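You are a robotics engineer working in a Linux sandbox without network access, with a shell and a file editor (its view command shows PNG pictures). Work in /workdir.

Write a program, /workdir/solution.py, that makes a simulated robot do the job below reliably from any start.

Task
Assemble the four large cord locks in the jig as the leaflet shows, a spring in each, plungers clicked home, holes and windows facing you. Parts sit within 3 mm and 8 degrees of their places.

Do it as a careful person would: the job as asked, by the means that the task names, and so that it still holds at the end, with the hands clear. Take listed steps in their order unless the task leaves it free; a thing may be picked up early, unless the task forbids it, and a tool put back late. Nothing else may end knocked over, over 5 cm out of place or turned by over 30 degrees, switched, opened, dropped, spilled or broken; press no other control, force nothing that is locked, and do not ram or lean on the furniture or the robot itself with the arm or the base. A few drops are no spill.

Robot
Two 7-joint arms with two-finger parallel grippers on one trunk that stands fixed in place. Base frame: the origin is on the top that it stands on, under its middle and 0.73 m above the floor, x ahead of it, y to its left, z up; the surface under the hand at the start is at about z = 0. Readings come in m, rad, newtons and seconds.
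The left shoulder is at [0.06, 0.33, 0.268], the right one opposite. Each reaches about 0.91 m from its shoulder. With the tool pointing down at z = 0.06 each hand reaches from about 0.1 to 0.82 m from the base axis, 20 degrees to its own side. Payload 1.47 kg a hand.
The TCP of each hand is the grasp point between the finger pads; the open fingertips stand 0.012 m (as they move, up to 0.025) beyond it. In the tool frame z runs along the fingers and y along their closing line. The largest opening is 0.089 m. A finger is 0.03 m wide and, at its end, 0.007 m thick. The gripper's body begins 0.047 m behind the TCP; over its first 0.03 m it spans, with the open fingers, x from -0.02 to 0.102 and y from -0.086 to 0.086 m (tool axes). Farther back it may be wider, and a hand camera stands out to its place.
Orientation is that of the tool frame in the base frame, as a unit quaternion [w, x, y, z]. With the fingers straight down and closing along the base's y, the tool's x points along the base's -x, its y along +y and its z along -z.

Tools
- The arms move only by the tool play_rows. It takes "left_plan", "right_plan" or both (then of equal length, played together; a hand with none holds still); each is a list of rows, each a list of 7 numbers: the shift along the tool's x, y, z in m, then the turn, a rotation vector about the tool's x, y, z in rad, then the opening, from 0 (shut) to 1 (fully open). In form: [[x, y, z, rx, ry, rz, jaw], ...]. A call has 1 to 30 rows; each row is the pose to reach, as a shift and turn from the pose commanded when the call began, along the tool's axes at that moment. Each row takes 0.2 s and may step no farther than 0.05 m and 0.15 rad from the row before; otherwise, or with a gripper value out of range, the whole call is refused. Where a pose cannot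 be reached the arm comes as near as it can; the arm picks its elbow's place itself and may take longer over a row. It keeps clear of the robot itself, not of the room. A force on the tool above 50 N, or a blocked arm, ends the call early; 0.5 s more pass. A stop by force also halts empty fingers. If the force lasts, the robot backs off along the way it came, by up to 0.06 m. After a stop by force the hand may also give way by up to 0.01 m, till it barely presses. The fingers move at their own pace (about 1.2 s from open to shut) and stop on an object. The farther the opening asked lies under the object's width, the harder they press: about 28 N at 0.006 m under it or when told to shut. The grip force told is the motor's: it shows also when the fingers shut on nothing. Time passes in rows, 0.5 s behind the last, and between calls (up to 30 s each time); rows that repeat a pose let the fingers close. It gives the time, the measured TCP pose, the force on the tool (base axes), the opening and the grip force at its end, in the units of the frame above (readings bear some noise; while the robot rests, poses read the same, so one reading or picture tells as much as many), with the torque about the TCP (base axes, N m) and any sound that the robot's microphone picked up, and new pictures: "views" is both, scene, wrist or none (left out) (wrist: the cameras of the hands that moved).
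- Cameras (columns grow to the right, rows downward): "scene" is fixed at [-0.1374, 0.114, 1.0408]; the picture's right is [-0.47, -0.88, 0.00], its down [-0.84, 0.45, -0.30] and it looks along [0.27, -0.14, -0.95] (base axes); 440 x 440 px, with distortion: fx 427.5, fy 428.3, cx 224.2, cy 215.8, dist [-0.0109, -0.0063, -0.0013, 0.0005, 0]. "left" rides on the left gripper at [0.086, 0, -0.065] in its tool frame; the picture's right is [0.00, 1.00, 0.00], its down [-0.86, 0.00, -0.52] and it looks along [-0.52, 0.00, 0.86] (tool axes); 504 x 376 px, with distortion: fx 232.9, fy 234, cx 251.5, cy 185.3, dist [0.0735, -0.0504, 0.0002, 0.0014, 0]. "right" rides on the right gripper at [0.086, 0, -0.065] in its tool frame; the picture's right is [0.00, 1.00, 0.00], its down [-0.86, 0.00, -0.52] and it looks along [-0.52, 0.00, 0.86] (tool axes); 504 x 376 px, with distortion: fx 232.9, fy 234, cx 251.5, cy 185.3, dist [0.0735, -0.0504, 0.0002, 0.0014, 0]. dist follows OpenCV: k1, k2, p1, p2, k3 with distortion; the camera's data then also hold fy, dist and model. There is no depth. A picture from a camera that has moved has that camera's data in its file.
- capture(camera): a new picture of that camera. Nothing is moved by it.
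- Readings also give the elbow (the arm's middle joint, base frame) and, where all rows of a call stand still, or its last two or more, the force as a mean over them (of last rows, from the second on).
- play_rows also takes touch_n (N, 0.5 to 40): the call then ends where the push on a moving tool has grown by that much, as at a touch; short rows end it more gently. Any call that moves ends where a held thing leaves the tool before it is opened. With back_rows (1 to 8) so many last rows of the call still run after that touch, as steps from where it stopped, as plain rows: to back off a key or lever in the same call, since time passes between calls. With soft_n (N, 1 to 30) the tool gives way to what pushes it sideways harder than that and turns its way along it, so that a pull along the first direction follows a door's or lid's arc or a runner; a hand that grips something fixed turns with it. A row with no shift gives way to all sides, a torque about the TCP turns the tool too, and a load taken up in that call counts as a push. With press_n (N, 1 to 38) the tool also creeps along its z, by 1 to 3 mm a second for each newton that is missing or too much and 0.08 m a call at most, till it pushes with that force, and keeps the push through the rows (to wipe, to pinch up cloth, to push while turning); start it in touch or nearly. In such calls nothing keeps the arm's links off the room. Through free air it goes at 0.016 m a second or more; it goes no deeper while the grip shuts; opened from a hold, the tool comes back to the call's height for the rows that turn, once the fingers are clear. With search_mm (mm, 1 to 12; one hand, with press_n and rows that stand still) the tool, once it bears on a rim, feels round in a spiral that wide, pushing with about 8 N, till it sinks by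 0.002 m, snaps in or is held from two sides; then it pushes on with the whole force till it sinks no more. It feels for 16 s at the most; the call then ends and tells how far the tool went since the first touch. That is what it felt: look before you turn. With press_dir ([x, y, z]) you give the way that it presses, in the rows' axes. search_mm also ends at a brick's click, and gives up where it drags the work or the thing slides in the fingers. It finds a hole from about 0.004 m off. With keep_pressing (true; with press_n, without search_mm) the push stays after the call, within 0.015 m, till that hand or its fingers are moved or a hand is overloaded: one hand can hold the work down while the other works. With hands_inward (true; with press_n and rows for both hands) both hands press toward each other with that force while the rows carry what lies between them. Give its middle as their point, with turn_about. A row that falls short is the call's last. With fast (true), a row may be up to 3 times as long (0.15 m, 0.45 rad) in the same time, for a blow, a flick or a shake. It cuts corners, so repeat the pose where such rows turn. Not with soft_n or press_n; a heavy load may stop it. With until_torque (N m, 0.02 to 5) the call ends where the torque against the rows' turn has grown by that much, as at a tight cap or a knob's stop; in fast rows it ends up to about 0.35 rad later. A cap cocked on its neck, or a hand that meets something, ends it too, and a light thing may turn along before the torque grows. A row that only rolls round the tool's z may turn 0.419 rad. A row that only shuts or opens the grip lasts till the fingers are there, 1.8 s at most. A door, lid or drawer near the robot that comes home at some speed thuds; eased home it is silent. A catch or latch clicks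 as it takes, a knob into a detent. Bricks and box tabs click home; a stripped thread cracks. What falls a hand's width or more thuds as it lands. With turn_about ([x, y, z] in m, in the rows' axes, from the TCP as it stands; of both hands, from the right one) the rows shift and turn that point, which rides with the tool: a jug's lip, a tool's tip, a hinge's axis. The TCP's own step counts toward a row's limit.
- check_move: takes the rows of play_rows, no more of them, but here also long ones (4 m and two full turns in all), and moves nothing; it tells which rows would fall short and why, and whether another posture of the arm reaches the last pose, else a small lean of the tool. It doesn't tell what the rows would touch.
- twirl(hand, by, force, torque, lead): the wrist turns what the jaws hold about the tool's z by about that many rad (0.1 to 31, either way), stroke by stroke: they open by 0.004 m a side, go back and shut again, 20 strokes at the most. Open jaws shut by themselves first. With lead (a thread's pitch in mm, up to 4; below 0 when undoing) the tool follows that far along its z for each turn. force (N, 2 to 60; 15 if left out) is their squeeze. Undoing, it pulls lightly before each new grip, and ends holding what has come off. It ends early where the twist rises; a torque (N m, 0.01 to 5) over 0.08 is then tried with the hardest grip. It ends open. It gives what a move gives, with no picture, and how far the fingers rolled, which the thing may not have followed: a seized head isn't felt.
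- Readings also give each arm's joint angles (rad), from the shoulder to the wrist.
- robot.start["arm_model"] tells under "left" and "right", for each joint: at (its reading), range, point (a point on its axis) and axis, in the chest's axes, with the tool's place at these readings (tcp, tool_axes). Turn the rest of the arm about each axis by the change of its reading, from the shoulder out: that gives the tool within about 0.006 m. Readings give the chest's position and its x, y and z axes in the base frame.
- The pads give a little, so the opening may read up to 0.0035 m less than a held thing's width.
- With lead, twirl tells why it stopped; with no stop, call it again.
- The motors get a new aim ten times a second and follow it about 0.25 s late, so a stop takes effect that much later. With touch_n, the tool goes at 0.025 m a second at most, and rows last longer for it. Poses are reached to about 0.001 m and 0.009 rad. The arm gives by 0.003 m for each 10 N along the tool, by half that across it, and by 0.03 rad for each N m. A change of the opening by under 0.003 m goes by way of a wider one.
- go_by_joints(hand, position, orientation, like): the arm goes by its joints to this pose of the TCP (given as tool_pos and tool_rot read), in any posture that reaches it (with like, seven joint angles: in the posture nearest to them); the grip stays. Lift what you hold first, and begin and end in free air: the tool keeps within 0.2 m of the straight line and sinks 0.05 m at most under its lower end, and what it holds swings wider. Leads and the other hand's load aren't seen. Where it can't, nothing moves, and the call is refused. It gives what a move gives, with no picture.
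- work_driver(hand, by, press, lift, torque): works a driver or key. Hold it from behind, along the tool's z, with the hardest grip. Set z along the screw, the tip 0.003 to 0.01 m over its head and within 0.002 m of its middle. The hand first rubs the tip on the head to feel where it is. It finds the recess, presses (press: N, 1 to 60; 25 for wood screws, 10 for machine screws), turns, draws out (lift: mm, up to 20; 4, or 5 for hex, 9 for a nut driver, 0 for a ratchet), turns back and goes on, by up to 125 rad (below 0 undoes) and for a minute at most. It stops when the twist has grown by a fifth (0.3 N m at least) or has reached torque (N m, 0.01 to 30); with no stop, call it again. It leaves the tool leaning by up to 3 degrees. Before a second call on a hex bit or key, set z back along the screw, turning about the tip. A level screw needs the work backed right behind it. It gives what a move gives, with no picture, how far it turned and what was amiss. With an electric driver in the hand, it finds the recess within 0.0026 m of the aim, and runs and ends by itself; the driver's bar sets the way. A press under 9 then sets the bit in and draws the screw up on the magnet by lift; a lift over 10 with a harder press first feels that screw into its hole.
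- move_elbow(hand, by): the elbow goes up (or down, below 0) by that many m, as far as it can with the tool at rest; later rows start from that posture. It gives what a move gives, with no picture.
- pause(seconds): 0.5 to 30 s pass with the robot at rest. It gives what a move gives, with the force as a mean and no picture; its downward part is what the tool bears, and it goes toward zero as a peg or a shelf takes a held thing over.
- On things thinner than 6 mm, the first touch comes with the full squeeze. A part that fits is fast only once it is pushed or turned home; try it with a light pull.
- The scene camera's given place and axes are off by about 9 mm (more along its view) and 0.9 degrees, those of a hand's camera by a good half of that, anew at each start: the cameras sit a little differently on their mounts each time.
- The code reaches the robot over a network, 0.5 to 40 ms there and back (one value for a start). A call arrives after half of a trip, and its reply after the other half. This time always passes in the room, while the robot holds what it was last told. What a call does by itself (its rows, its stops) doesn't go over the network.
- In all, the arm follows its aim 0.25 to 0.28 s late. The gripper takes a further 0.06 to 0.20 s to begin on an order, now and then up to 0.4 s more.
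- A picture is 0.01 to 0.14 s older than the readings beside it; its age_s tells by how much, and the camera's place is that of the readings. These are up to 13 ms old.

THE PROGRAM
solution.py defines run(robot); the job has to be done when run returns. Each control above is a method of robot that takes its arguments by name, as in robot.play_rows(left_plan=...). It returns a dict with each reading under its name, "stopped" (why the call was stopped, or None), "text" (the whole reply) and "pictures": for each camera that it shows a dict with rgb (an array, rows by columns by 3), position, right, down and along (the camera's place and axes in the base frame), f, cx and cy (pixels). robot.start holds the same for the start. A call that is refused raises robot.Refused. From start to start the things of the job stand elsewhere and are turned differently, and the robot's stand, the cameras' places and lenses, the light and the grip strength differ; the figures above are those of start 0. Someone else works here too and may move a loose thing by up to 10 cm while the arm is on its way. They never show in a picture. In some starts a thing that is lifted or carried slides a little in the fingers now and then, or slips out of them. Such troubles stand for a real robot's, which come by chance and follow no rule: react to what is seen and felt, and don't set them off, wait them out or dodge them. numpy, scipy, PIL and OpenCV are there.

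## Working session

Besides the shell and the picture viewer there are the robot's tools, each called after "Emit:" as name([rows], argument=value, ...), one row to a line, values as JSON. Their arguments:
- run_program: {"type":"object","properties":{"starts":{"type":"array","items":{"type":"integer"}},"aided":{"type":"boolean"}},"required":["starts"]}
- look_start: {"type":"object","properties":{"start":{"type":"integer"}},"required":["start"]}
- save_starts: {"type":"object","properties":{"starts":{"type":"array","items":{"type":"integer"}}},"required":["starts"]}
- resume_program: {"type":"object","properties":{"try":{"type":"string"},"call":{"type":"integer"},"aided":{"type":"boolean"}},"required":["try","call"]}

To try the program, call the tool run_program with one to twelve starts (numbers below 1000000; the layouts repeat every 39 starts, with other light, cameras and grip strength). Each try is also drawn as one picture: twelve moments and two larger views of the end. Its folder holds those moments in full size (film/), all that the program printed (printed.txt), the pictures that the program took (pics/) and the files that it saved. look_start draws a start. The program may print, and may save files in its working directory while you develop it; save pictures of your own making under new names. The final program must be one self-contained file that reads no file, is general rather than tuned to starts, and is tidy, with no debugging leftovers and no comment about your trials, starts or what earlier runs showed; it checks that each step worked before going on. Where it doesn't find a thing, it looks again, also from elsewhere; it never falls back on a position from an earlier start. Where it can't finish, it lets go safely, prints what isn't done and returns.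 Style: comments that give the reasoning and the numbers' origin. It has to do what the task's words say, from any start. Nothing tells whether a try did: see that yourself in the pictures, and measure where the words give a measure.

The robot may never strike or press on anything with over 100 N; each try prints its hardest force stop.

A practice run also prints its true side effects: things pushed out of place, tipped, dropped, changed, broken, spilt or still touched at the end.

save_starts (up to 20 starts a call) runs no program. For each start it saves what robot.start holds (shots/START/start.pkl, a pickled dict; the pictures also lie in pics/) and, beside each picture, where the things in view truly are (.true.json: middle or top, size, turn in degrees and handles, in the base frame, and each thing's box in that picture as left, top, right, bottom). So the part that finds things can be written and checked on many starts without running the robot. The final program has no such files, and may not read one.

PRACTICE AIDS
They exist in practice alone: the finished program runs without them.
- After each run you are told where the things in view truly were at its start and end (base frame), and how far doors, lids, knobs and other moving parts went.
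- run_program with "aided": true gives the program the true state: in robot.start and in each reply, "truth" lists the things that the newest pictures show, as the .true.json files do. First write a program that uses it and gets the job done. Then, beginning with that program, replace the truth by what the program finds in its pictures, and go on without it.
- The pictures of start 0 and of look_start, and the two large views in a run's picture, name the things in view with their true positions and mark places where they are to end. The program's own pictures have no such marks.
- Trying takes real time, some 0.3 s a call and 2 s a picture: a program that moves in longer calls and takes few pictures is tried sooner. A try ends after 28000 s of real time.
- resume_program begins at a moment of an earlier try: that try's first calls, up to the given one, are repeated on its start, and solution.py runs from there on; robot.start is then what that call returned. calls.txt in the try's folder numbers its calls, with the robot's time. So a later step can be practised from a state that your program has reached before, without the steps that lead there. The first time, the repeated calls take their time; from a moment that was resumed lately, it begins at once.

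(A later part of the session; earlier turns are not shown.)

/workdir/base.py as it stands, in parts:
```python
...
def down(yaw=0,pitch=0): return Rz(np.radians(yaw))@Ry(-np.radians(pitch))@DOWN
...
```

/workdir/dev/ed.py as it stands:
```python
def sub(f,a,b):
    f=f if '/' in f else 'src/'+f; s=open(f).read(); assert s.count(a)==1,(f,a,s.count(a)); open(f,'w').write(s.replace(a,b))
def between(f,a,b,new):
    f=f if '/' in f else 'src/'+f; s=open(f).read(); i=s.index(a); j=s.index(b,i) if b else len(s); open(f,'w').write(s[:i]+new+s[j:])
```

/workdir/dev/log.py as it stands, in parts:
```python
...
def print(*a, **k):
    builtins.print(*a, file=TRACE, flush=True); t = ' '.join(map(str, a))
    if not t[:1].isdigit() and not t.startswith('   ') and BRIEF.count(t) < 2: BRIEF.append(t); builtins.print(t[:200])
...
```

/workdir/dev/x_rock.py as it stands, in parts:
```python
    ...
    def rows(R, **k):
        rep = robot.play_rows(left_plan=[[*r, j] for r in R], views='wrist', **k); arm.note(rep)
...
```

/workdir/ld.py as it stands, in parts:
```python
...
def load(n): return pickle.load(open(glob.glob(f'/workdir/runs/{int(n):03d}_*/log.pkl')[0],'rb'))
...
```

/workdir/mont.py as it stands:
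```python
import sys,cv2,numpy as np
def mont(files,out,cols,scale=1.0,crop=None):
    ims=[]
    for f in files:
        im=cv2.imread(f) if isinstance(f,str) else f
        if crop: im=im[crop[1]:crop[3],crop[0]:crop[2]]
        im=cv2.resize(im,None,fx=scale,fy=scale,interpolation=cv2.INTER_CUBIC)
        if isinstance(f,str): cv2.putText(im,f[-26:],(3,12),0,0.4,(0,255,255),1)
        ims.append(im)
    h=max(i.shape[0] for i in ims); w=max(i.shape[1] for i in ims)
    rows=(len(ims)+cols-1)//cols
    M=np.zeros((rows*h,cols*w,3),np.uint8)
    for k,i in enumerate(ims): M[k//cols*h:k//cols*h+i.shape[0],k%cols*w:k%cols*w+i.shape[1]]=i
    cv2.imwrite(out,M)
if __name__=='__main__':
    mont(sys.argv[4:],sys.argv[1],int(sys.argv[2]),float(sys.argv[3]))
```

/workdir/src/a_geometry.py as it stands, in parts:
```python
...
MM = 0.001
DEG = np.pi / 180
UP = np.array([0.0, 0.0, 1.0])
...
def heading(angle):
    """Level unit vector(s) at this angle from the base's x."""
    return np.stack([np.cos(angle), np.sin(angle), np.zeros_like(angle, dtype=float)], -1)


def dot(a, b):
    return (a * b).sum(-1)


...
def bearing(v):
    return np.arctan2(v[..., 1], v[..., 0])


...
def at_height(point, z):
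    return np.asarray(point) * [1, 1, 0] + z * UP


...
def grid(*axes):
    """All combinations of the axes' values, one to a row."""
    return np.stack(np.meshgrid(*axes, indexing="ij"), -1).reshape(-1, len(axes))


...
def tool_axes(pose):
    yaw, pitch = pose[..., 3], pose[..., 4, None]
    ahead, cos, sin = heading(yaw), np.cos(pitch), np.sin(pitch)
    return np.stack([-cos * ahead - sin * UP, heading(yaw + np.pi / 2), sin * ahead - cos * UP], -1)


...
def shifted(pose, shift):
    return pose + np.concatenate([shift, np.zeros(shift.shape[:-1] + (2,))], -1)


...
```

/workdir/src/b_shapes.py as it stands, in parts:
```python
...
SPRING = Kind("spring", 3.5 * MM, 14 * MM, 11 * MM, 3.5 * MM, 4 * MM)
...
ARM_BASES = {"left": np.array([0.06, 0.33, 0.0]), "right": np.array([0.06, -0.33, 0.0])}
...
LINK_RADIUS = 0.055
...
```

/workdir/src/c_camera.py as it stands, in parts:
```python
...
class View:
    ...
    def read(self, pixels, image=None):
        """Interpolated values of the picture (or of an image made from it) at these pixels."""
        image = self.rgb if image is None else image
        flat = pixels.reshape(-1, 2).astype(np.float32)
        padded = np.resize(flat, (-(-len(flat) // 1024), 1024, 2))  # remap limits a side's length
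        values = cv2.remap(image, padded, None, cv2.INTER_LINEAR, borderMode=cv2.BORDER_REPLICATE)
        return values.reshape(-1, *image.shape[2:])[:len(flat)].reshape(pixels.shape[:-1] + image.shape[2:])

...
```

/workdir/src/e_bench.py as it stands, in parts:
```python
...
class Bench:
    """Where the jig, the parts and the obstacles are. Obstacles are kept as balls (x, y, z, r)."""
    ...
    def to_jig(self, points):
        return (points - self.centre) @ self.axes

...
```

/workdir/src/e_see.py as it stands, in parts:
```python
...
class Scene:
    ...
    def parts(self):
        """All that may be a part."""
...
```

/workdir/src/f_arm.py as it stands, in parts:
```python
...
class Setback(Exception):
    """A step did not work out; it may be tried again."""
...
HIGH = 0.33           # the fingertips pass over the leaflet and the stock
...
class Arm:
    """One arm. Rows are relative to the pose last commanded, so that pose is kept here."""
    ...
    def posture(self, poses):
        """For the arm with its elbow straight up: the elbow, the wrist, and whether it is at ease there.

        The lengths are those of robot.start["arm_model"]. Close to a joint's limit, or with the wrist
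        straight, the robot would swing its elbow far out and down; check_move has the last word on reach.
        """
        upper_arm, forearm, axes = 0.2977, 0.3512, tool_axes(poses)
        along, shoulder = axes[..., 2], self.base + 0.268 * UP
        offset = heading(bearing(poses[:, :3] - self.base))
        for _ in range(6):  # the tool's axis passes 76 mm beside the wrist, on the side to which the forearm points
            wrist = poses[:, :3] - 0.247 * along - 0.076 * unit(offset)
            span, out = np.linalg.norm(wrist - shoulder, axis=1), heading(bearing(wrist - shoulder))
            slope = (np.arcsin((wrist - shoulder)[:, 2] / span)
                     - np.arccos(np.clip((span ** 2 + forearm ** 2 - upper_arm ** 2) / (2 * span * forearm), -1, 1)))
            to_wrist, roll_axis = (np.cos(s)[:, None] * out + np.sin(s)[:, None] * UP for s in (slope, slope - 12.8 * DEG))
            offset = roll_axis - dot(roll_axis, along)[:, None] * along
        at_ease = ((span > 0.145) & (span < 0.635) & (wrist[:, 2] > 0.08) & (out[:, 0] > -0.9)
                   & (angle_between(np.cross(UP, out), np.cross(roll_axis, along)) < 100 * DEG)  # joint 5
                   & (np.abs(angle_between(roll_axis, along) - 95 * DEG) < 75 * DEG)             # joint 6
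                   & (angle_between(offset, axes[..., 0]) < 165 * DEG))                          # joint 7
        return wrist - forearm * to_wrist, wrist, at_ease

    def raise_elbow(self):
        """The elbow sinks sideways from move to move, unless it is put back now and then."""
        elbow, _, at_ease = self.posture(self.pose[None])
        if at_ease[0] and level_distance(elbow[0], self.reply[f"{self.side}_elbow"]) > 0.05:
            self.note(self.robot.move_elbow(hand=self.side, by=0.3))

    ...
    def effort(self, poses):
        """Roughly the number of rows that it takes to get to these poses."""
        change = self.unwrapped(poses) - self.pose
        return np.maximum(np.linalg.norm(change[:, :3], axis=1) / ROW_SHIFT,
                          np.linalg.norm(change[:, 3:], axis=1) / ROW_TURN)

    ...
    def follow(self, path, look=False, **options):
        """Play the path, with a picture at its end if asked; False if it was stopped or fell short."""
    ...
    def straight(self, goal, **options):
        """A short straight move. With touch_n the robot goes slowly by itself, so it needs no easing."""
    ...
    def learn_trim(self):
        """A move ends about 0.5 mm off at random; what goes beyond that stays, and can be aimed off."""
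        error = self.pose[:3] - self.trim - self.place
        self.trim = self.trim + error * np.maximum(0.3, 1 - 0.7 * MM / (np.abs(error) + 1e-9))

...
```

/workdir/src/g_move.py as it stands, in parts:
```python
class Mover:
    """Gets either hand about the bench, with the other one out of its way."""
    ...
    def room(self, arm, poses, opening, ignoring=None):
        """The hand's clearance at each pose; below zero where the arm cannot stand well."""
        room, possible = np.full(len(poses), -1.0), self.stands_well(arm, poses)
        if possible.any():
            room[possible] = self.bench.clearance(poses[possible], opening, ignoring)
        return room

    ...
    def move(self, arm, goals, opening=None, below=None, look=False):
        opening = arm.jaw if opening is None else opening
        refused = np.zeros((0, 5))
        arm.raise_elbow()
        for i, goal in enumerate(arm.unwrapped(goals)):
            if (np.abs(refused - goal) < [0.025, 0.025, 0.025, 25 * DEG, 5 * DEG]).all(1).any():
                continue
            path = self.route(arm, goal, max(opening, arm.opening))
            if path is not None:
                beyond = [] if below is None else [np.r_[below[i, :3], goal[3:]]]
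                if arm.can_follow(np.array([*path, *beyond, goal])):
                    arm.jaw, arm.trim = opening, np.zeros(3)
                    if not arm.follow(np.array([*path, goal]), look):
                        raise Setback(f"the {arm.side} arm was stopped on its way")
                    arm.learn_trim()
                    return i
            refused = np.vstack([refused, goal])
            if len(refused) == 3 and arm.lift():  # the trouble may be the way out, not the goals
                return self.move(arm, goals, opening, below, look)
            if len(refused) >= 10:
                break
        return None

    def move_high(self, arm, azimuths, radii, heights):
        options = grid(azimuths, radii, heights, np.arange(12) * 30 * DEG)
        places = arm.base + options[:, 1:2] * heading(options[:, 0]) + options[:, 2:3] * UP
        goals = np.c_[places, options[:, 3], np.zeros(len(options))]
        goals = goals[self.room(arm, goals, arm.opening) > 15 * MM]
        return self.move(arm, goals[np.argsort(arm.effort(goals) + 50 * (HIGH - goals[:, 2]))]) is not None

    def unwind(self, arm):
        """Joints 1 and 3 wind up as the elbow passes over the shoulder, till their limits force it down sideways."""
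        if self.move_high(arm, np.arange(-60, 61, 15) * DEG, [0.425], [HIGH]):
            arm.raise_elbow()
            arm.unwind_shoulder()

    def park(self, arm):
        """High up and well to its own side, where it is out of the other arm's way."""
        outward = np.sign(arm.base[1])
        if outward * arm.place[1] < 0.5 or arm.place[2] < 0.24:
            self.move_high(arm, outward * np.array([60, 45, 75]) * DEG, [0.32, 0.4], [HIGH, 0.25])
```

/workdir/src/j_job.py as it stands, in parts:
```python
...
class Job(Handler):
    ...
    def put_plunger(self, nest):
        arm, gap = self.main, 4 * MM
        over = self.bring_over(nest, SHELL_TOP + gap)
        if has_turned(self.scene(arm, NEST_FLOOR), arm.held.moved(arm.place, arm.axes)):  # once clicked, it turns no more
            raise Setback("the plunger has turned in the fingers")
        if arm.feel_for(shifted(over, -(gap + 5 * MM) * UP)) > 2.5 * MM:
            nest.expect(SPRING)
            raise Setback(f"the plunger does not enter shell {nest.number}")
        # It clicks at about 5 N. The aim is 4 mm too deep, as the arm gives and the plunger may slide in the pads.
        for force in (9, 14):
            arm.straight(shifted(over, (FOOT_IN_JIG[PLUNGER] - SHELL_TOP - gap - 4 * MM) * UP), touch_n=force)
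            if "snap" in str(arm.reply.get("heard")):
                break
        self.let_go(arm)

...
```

```bash
cd /workdir; cat build.py; cat ld.py | head -40; cat > n1.py <<'E'
import pickle,glob,numpy as np,importlib.util,types
exec(''.join(open(f).read() for f in sorted(glob.glob('src/*.py'))))
np.set_printoptions(suppress=True,precision=3,linewidth=200)
b=Bench(np.array([0.428,-0.449,0]),-135*DEG)
a=Arm.__new__(Arm); a.base=ARM_BASES['right']
print('base ahead',b.to_jig(a.base))
for f in glob.glob('runs/*_start139/poses.pkl')+glob.glob('runs/02*_start61/poses.pkl'):
    P=[p for p in pickle.load(open(f,'rb')) if p[0]=='right']
    poses=np.array([p[1] for p in P]); E=np.array([p[3] for p in P])
    el,wr,ok=a.posture(poses)
    behind=-dot(el-a.base,heading(bearing(wr-a.base)))
    real=b.to_jig(E)[:,0]
    print(f)
    for i in np.argsort(-np.maximum(real,0.176+behind))[:12]: print(i,poses[i,:3],(poses[i,3:]/DEG).round(),'real',real[i].round(3),'behind',behind[i].round(3))
for r in (0.17,0.2,0.25,0.32,0.4):
    print(r,[ (z,round(float(-(a.posture(np.array([[0.06+r,-0.33,z,np.pi,0]]))[0][0,0]-0.06)),3)) for z in (0.04,0.09,0.14,0.25,0.33)])
E
python n1.py
```

```text
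import sys,glob
mode=sys.argv[1] if len(sys.argv)>1 else 'dev'
s=''.join(open(f).read() for f in sorted(glob.glob('src/*.py')))
if mode=='stub': s+=open('dev/stub.py').read()
for extra in sys.argv[2:]: s+=open(extra).read()
if mode!='final': s+=open('dev/log.py').read()
compile(s,'solution.py','exec'); open('solution.py','w').write(s); print(mode,len(s.splitlines()),'lines')
import os
os.environ['OMP_NUM_THREADS']=os.environ['OPENBLAS_NUM_THREADS']='1'
import glob,pickle,sys,time
exec(''.join(open(f).read() for f in sorted(glob.glob('/workdir/src/*.py'))))
from mont import mont
np.set_printoptions(suppress=True,precision=4,linewidth=200)
def load(n): return pickle.load(open(glob.glob(f'/workdir/runs/{int(n):03d}_*/log.pkl')[0],'rb'))
def locks(pic): return [t for t in pic['truth'] if 'lock ' in t['name'] and 'leaflet' not in t['name']]
def loads(name): return [e for f in sorted(glob.glob(f'/workdir/runs/{name}/log*.pkl')) for e in pickle.load(open(f,'rb'))]
def crop(v,c,half,size=200,gamma=0.7,flip=True):
    p=v.project(np.array(c,float)); h=half*v.focal[0]/np.linalg.norm(np.array(c)-v.place); g=np.linspace(-h,h,size)
    X,Y=np.meshgrid(g,g); im=cv2.remap(v.rgb,(p[0]+X).astype('f4'),(p[1]+Y).astype('f4'),cv2.INTER_CUBIC)
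    im=(255*(np.clip(im,0,255)/255)**gamma).astype('uint8')[...,::-1]
    return np.ascontiguousarray(im[::-1,::-1] if flip else im)
def label(im,t): cv2.putText(im,str(t),(2,12),0,0.42,(0,0,255),1); return im
RUNS=['010_start47','010_start61','011_start41','011_start43','011_start54','011_start55','011_start60','011_start62']
def true_part(e,kind,c,tol=0.015):
    T=[t for t in locks(e['pic']) if kind in t['name'] and level_distance(t['centre'],c)<tol]
    return T[0] if T else None
import os
CAL=pickle.load(open('/workdir/cal.pkl','rb')) if os.path.exists('/workdir/cal.pkl') else {}
def entries(runs=None):
    for r in runs or RUNS:
        L=loads(r); main=L[0]['cam']
        for i,e in enumerate(L):
            if e['cam']==main:
                if r in CAL: e['mount'],e['jig']=CAL[r][0],CAL[r][1:]
                else: last=[x for x in L if x['cam']==main][-1]; e['mount'],e['jig']=last['mount'],last['jig']
                yield r,i,e
def vw(e): return View(e['pic'],e['mount'],e['opening'])

K={'shell':SHELL,'spring':SPRING,'plunger':PLUNGER}
def bn(e):
    b=Bench(*e['jig'])
    for n in b.nests:
        if any(level_distance(t['centre'],n.centre)<0.01 for t in locks(e['pic'])): n.parts={1:1}
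    return b
def pmap(f,items):
    import multiprocessing as mp
    cv2.setNumThreads(1)
base ahead [ 0.176 -0.344  0.   ]
runs/028_start139/poses.pkl
36 [ 0.204 -0.42   0.141] [-256.   -0.] real 0.255 behind 0.257
29 [ 0.206 -0.42   0.14 ] [-122.    0.] real 0.264 behind 0.254
201 [ 0.304 -0.533  0.288] [-152.    7.] real 0.324 behind 0.097
101 [ 0.274 -0.389  0.094] [-150.    6.] real 0.264 behind 0.131
155 [ 0.313 -0.295  0.093] [-87.  -0.] real 0.28 behind 0.104
98 [ 0.27  -0.392  0.059] [-150.    6.] real 0.239 behind 0.095
148 [ 0.315 -0.279  0.085] [-265.    0.] real 0.193 behind 0.089
152 [ 0.313 -0.294  0.058] [-87.  -0.] real 0.244 behind 0.063
27 [ 0.353 -0.198  0.141] [-246.   -0.] real 0.227 behind 0.062
33 [ 0.317 -0.138  0.14 ] [-53.   0.] real 0.235 behind 0.061
37 [ 0.35  -0.469  0.139] [-251.    0.] real 0.201 behind 0.059
99 [ 0.268 -0.394  0.032] [-150.    6.] real 0.216 behind 0.057
0.17 [(0.04, 0.183), (0.09, 0.241), (0.14, 0.256), (0.25, 0.251), (0.33, 0.234)]
0.2 [(0.04, 0.118), (0.09, 0.187), (0.14, 0.217), (0.25, 0.225), (0.33, 0.213)]
0.25 [(0.04, 0.044), (0.09, 0.109), (0.14, 0.149), (0.25, 0.177), (0.33, 0.171)]
0.32 [(0.04, -0.029), (0.09, 0.023), (0.14, 0.062), (0.25, 0.104), (0.33, 0.106)]
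0.4 [(0.04, -0.092), (0.09, -0.053), (0.14, -0.021), (0.25, 0.021), (0.33, 0.027)]
```

```bash
cd /workdir; mkdir -p old/c7; cp src/*.py old/c7/; grep -n "LINK_RADIUS\|ARM_BASES =" src/*.py | head; python - <<'E'
import sys; sys.path.insert(0,'dev')
from ed import *
sub('j_job.py','''            raise Setback(f"the plunger does not enter shell {nest.number}")
        # It clicks at about 5 N. The aim is 4 mm too deep, as the arm gives and the plunger may slide in the pads.
''','''            raise Setback(f"the plunger does not enter shell {nest.number}")
        over = shifted(over, at_height(nest.centre - nest.parts[SPRING].centre, 0))
        arm.straight(shifted(over, -(gap + 5 * MM) * UP))  # the plunger draws the shell to the middle of its nest
        # It clicks at about 5 N. The aim is 4 mm too deep, as the arm gives and the plunger may slide in the pads.
''')
sub('f_arm.py','''    def raise_elbow(self):''','''    def raise_elbow(self, slack=0.05):''')
sub('f_arm.py','''self.reply[f"{self.side}_elbow"]) > 0.05:''','''self.reply[f"{self.side}_elbow"]) > slack:''')
sub('g_move.py','''                    if not arm.follow(np.array([*path, goal]), look):
                        raise Setback(f"the {arm.side} arm was stopped on its way")
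                    arm.learn_trim()
''','''                    self.play(arm, np.array([*path, goal]), look)
                    arm.learn_trim()
''')
sub('g_move.py','''    def move_high(self, arm, azimuths, radii, heights):
        options = grid(azimuths, radii, heights, np.arange(12) * 30 * DEG)
        places = arm.base + options[:, 1:2] * heading(options[:, 0]) + options[:, 2:3] * UP
        goals = np.c_[places, options[:, 3], np.zeros(len(options))]
        goals = goals[self.room(arm, goals, arm.opening) > 15 * MM]
        return self.move(arm, goals[np.argsort(arm.effort(goals) + 50 * (HIGH - goals[:, 2]))]) is not None
''','''    def play(self, arm, path, look):
        """An elbow that is long enough to swing against the wall is put back every four rows."""
        near_wall = self.bench.to_jig(arm.base)[0] + UPPER_ARM + LINK_RADIUS > self.bench.WALL
        pieces = np.array_split(path, -(-len(path) // 4) if near_wall else 1)
        for piece in pieces:
            if not arm.follow(piece, look and piece is pieces[-1]):
                raise Setback(f"the {arm.side} arm was stopped on its way")
            if piece is not pieces[-1]:
                arm.raise_elbow(slack=0.03)

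    def move_high(self, arm, azimuths, heights=(HIGH,)):
        """Raise the hand to 0.425 m from the arm's base: the elbow is then right over the shoulder."""
        options = grid(azimuths * DEG, heights, np.arange(12) * 30 * DEG)
        places = arm.base + 0.425 * heading(options[:, 0]) + options[:, 1:2] * UP
        goals = np.c_[places, options[:, 2], np.zeros(len(options))]
        goals = goals[self.room(arm, goals, arm.opening) > 15 * MM]
        return self.move(arm, goals[np.argsort(arm.effort(goals) + 50 * (HIGH - goals[:, 2]))]) is not None
''')
sub('g_move.py','self.move_high(arm, np.arange(-60, 61, 15) * DEG, [0.425], [HIGH]):','self.move_high(arm, np.arange(-60, 61, 15)):')
sub('g_move.py','self.move_high(arm, outward * np.array([60, 45, 75]) * DEG, [0.32, 0.4], [HIGH, 0.25])','self.move_high(arm, outward * np.array([30, 45, 60, 75]), [HIGH, 0.25])')
sub('f_arm.py','upper_arm, forearm, axes = 0.2977, 0.3512, tool_axes(poses)\n        along, shoulder = axes[..., 2], self.base + 0.268 * UP','axes = tool_axes(poses)\n        along, shoulder = axes[..., 2], self.base + 0.268 * UP')
sub('f_arm.py','(span ** 2 + forearm ** 2 - upper_arm ** 2) / (2 * span * forearm)','(span ** 2 + FOREARM ** 2 - UPPER_ARM ** 2) / (2 * span * FOREARM)')
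sub('f_arm.py','return wrist - forearm * to_wrist','return wrist - FOREARM * to_wrist')
E
cat src/b_shapes.py
```

```text
src/b_shapes.py:37:ARM_BASES = {"left": np.array([0.06, 0.33, 0.0]), "right": np.array([0.06, -0.33, 0.0])}
src/b_shapes.py:40:LINK_RADIUS = 0.055
src/g_move.py:18:        clear = self.bench.distance_from_back(np.linspace(elbow, wrist, 4)).min(0) > LINK_RADIUS


# ---------------------------------------------------------------- sizes

@dataclass(frozen=True)
class Kind:
    name: str
    radius: float
    height: float
    grip_height: float  # of the spot that is gripped, above the foot
    grip_depth: float   # how far that spot lies inside the fingertips
    squeeze_to: float   # the opening asked: 4 mm under the width presses with about 15 N


# Sizes were measured in pictures of the parts. Springs and plungers are held by their top ends,
# because the fingers cannot follow them into the shell.
SHELL = Kind("shell", 14 * MM, 22 * MM, 11 * MM, 4 * MM, 23 * MM)
SPRING = Kind("spring", 3.5 * MM, 14 * MM, 11 * MM, 3.5 * MM, 4 * MM)
PLUNGER = Kind("plunger", 7 * MM, 19 * MM, 16.5 * MM, 4 * MM, 10 * MM)
SHELL_FLAT = 8.7 * MM  # radius of the flats at a shell's foot and top

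# The jig's frame: x from its labelled front to its back, y to the left, z up from the bench.
JIG_SIZE = np.array([56, 216, 24]) * MM
TAB_SIZE = np.array([24, 22, 9]) * MM  # at each end, with the head of its bolt
NEST_PITCH = 50 * MM
NEST_RADIUS = 15 * MM
LOCK_COLOURS = ("black", "beige", "black", "beige")  # left to right, as leaflet and labels say
FOOT_IN_JIG = {SHELL: 15 * MM, SPRING: 17 * MM, PLUNGER: 27 * MM}  # heights in a finished lock, in the leaflet's order
NEST_FLOOR, JIG_TOP = FOOT_IN_JIG[SHELL], JIG_SIZE[2]
SHELL_TOP = NEST_FLOOR + SHELL.height

# The yellow spring block lies behind the jig and parallel to it.
BLOCK_SIZE = np.array([30, 136, 12]) * MM
BLOCK_BEHIND_JIG, BLOCK_TOP = 95 * MM, BLOCK_SIZE[2]

# The robot: each arm stands under its shoulder, the camera pole at the origin.
ARM_BASES = {"left": np.array([0.06, 0.33, 0.0]), "right": np.array([0.06, -0.33, 0.0])}
ARM_FOOT_RADIUS = 0.063
POLE_FOOT_RADIUS = 0.05
LINK_RADIUS = 0.055
MAX_OPENING = 0.0888
FINGER_BOXES = 6  # the first so many of hand_boxes()


def fingertip(opening):
    """How far the fingertips stand beyond the TCP: they swing on 55 mm links, 12 to 25 mm out."""
    return 0.012 + 0.055 * (np.sqrt(1 - (opening / 0.11 - 0.1625) ** 2) - 0.7643)


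def hand_boxes(opening):
    """The hand as (low, high) boxes in the tool frame, from the robot's description and pictures."""
    face, tip, linkage = opening / 2, fingertip(opening), 0.055 + 0.35 * opening
    finger = np.array([[[-0.016, face, tip - 0.014], [0.016, face + 0.0075, tip]],
                       [[-0.016, face, tip - 0.040], [0.016, face + 0.014, tip - 0.013]],
                       [[-0.017, face, -0.050], [0.017, face + 0.025, tip - 0.038]]])
    other_finger = np.sort(finger * [1, -1, 1], axis=1)
    body = np.array([[[-0.012, -linkage, -0.090], [0.012, linkage, -0.047]],
                     [[-0.035, -0.055, -0.155], [0.035, 0.055, -0.055]],
                     [[-0.045, -0.045, -0.300], [0.045, 0.045, -0.155]],   # wrist
                     [[-0.056, -0.020, -0.125], [0.075, 0.020, -0.078]],   # plug and camera bracket
                     [[0.075, -0.016, -0.097], [0.110, 0.016, -0.061]]])   # camera
    return np.concatenate([finger, other_finger, body])


def hand_corners(poses, opening):
    boxes = hand_boxes(opening)
    corners = np.concatenate([grid(*box.T) for box in boxes])
    return poses[..., None, :3] + corners @ np.swapaxes(tool_axes(poses), -1, -2)


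def raised(poses, opening, height):
    """These poses drawn back along the tool (or up, if it lies flat) until nothing of the hand is below `height`."""
    lacking = np.maximum(height - hand_corners(poses, opening)[..., 2].min(-1), 0)
    along = np.where(np.abs(poses[..., 4:]) < 45 * DEG, tool_axes(poses)[..., 2], -UP)
    return shifted(poses, along * (lacking / along[..., 2])[..., None])
```

```bash
cd /workdir; python - <<'E'
import sys; sys.path.insert(0,'dev')
from ed import *
sub('g_move.py','np.array([30, 45, 60, 75])','np.array([45, 60, 75])')
sub('b_shapes.py','LINK_RADIUS = 0.055\n','UPPER_ARM, FOREARM, LINK_RADIUS = 0.2977, 0.3512, 0.055  # lengths as in robot.start["arm_model"]\n')
sub('f_arm.py','''        The lengths are those of robot.start["arm_model"]. Close to a joint's limit, or with the wrist
        straight, the robot would swing its elbow far out and down; check_move has the last word on reach.
''','''        Close to a joint's limit, or with the wrist straight, the robot would swing its elbow far out
        and down. check_move has the last word on reach.
''')
E
cat > n2.py <<'E'
from ld import *
J=pickle.load(open('jigs.pkl','rb'))
print(type(J), (list(J.items())[:1] if isinstance(J,dict) else J[:1]))
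for k in range(39):
    c,y=J[k][:2]
    m=Mover.__new__(Mover); m.bench=Bench(np.array([c[0],c[1],0]),y); out=[]
    for side in ARM_BASES:
        a=Arm.__new__(Arm); a.base=ARM_BASES[side]
        for az in (45,60,75):
            o=grid(np.sign(a.base[1])*np.array([az])*DEG,[HIGH,0.25],np.arange(12)*30*DEG)
            g=np.c_[a.base+0.425*heading(o[:,0])+o[:,1:2]*UP,o[:,2],np.zeros(len(o))]
            out.append(int((m.room(a,g,0.06)>0.015).sum()))
    if min(out)<18: print(k,c,out)
E
python n2.py; sed -n 1,60p dev/x_say.py
```

```text
<class 'list'> [(array([0.2445, 0.0815, 0.    ]), np.float64(0.0))]
22 [ 0.4407 -0.4513  0.    ] [20, 22, 20, 14, 7, 0]

_see_spring = see_spring
def see_spring(view, nest):
    s = _see_spring(view, nest); t = [t['tilt'] for t in lock_truth(view.picture) if 'spring' in t['name'] and level_distance(t['centre'], nest.centre) < 0.012]
    print('SPRING' if not (s and s.upright and t in ([0], [1], [])) else '      spring', nest.number, s and ('upright' if s.upright else 'leans'), t); return s
_see_plunger = see_plunger
def see_plunger(scene, nest):
    s = _see_plunger(scene, nest); print('      plunger', nest.number, s and round(s.centre[2] * 1000 - 36.5, 2)); return s
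LIMIT = 3300
```

```bash
cd /workdir; python build.py dev dev/x_say.py
```

```text
dev 2179 lines
```

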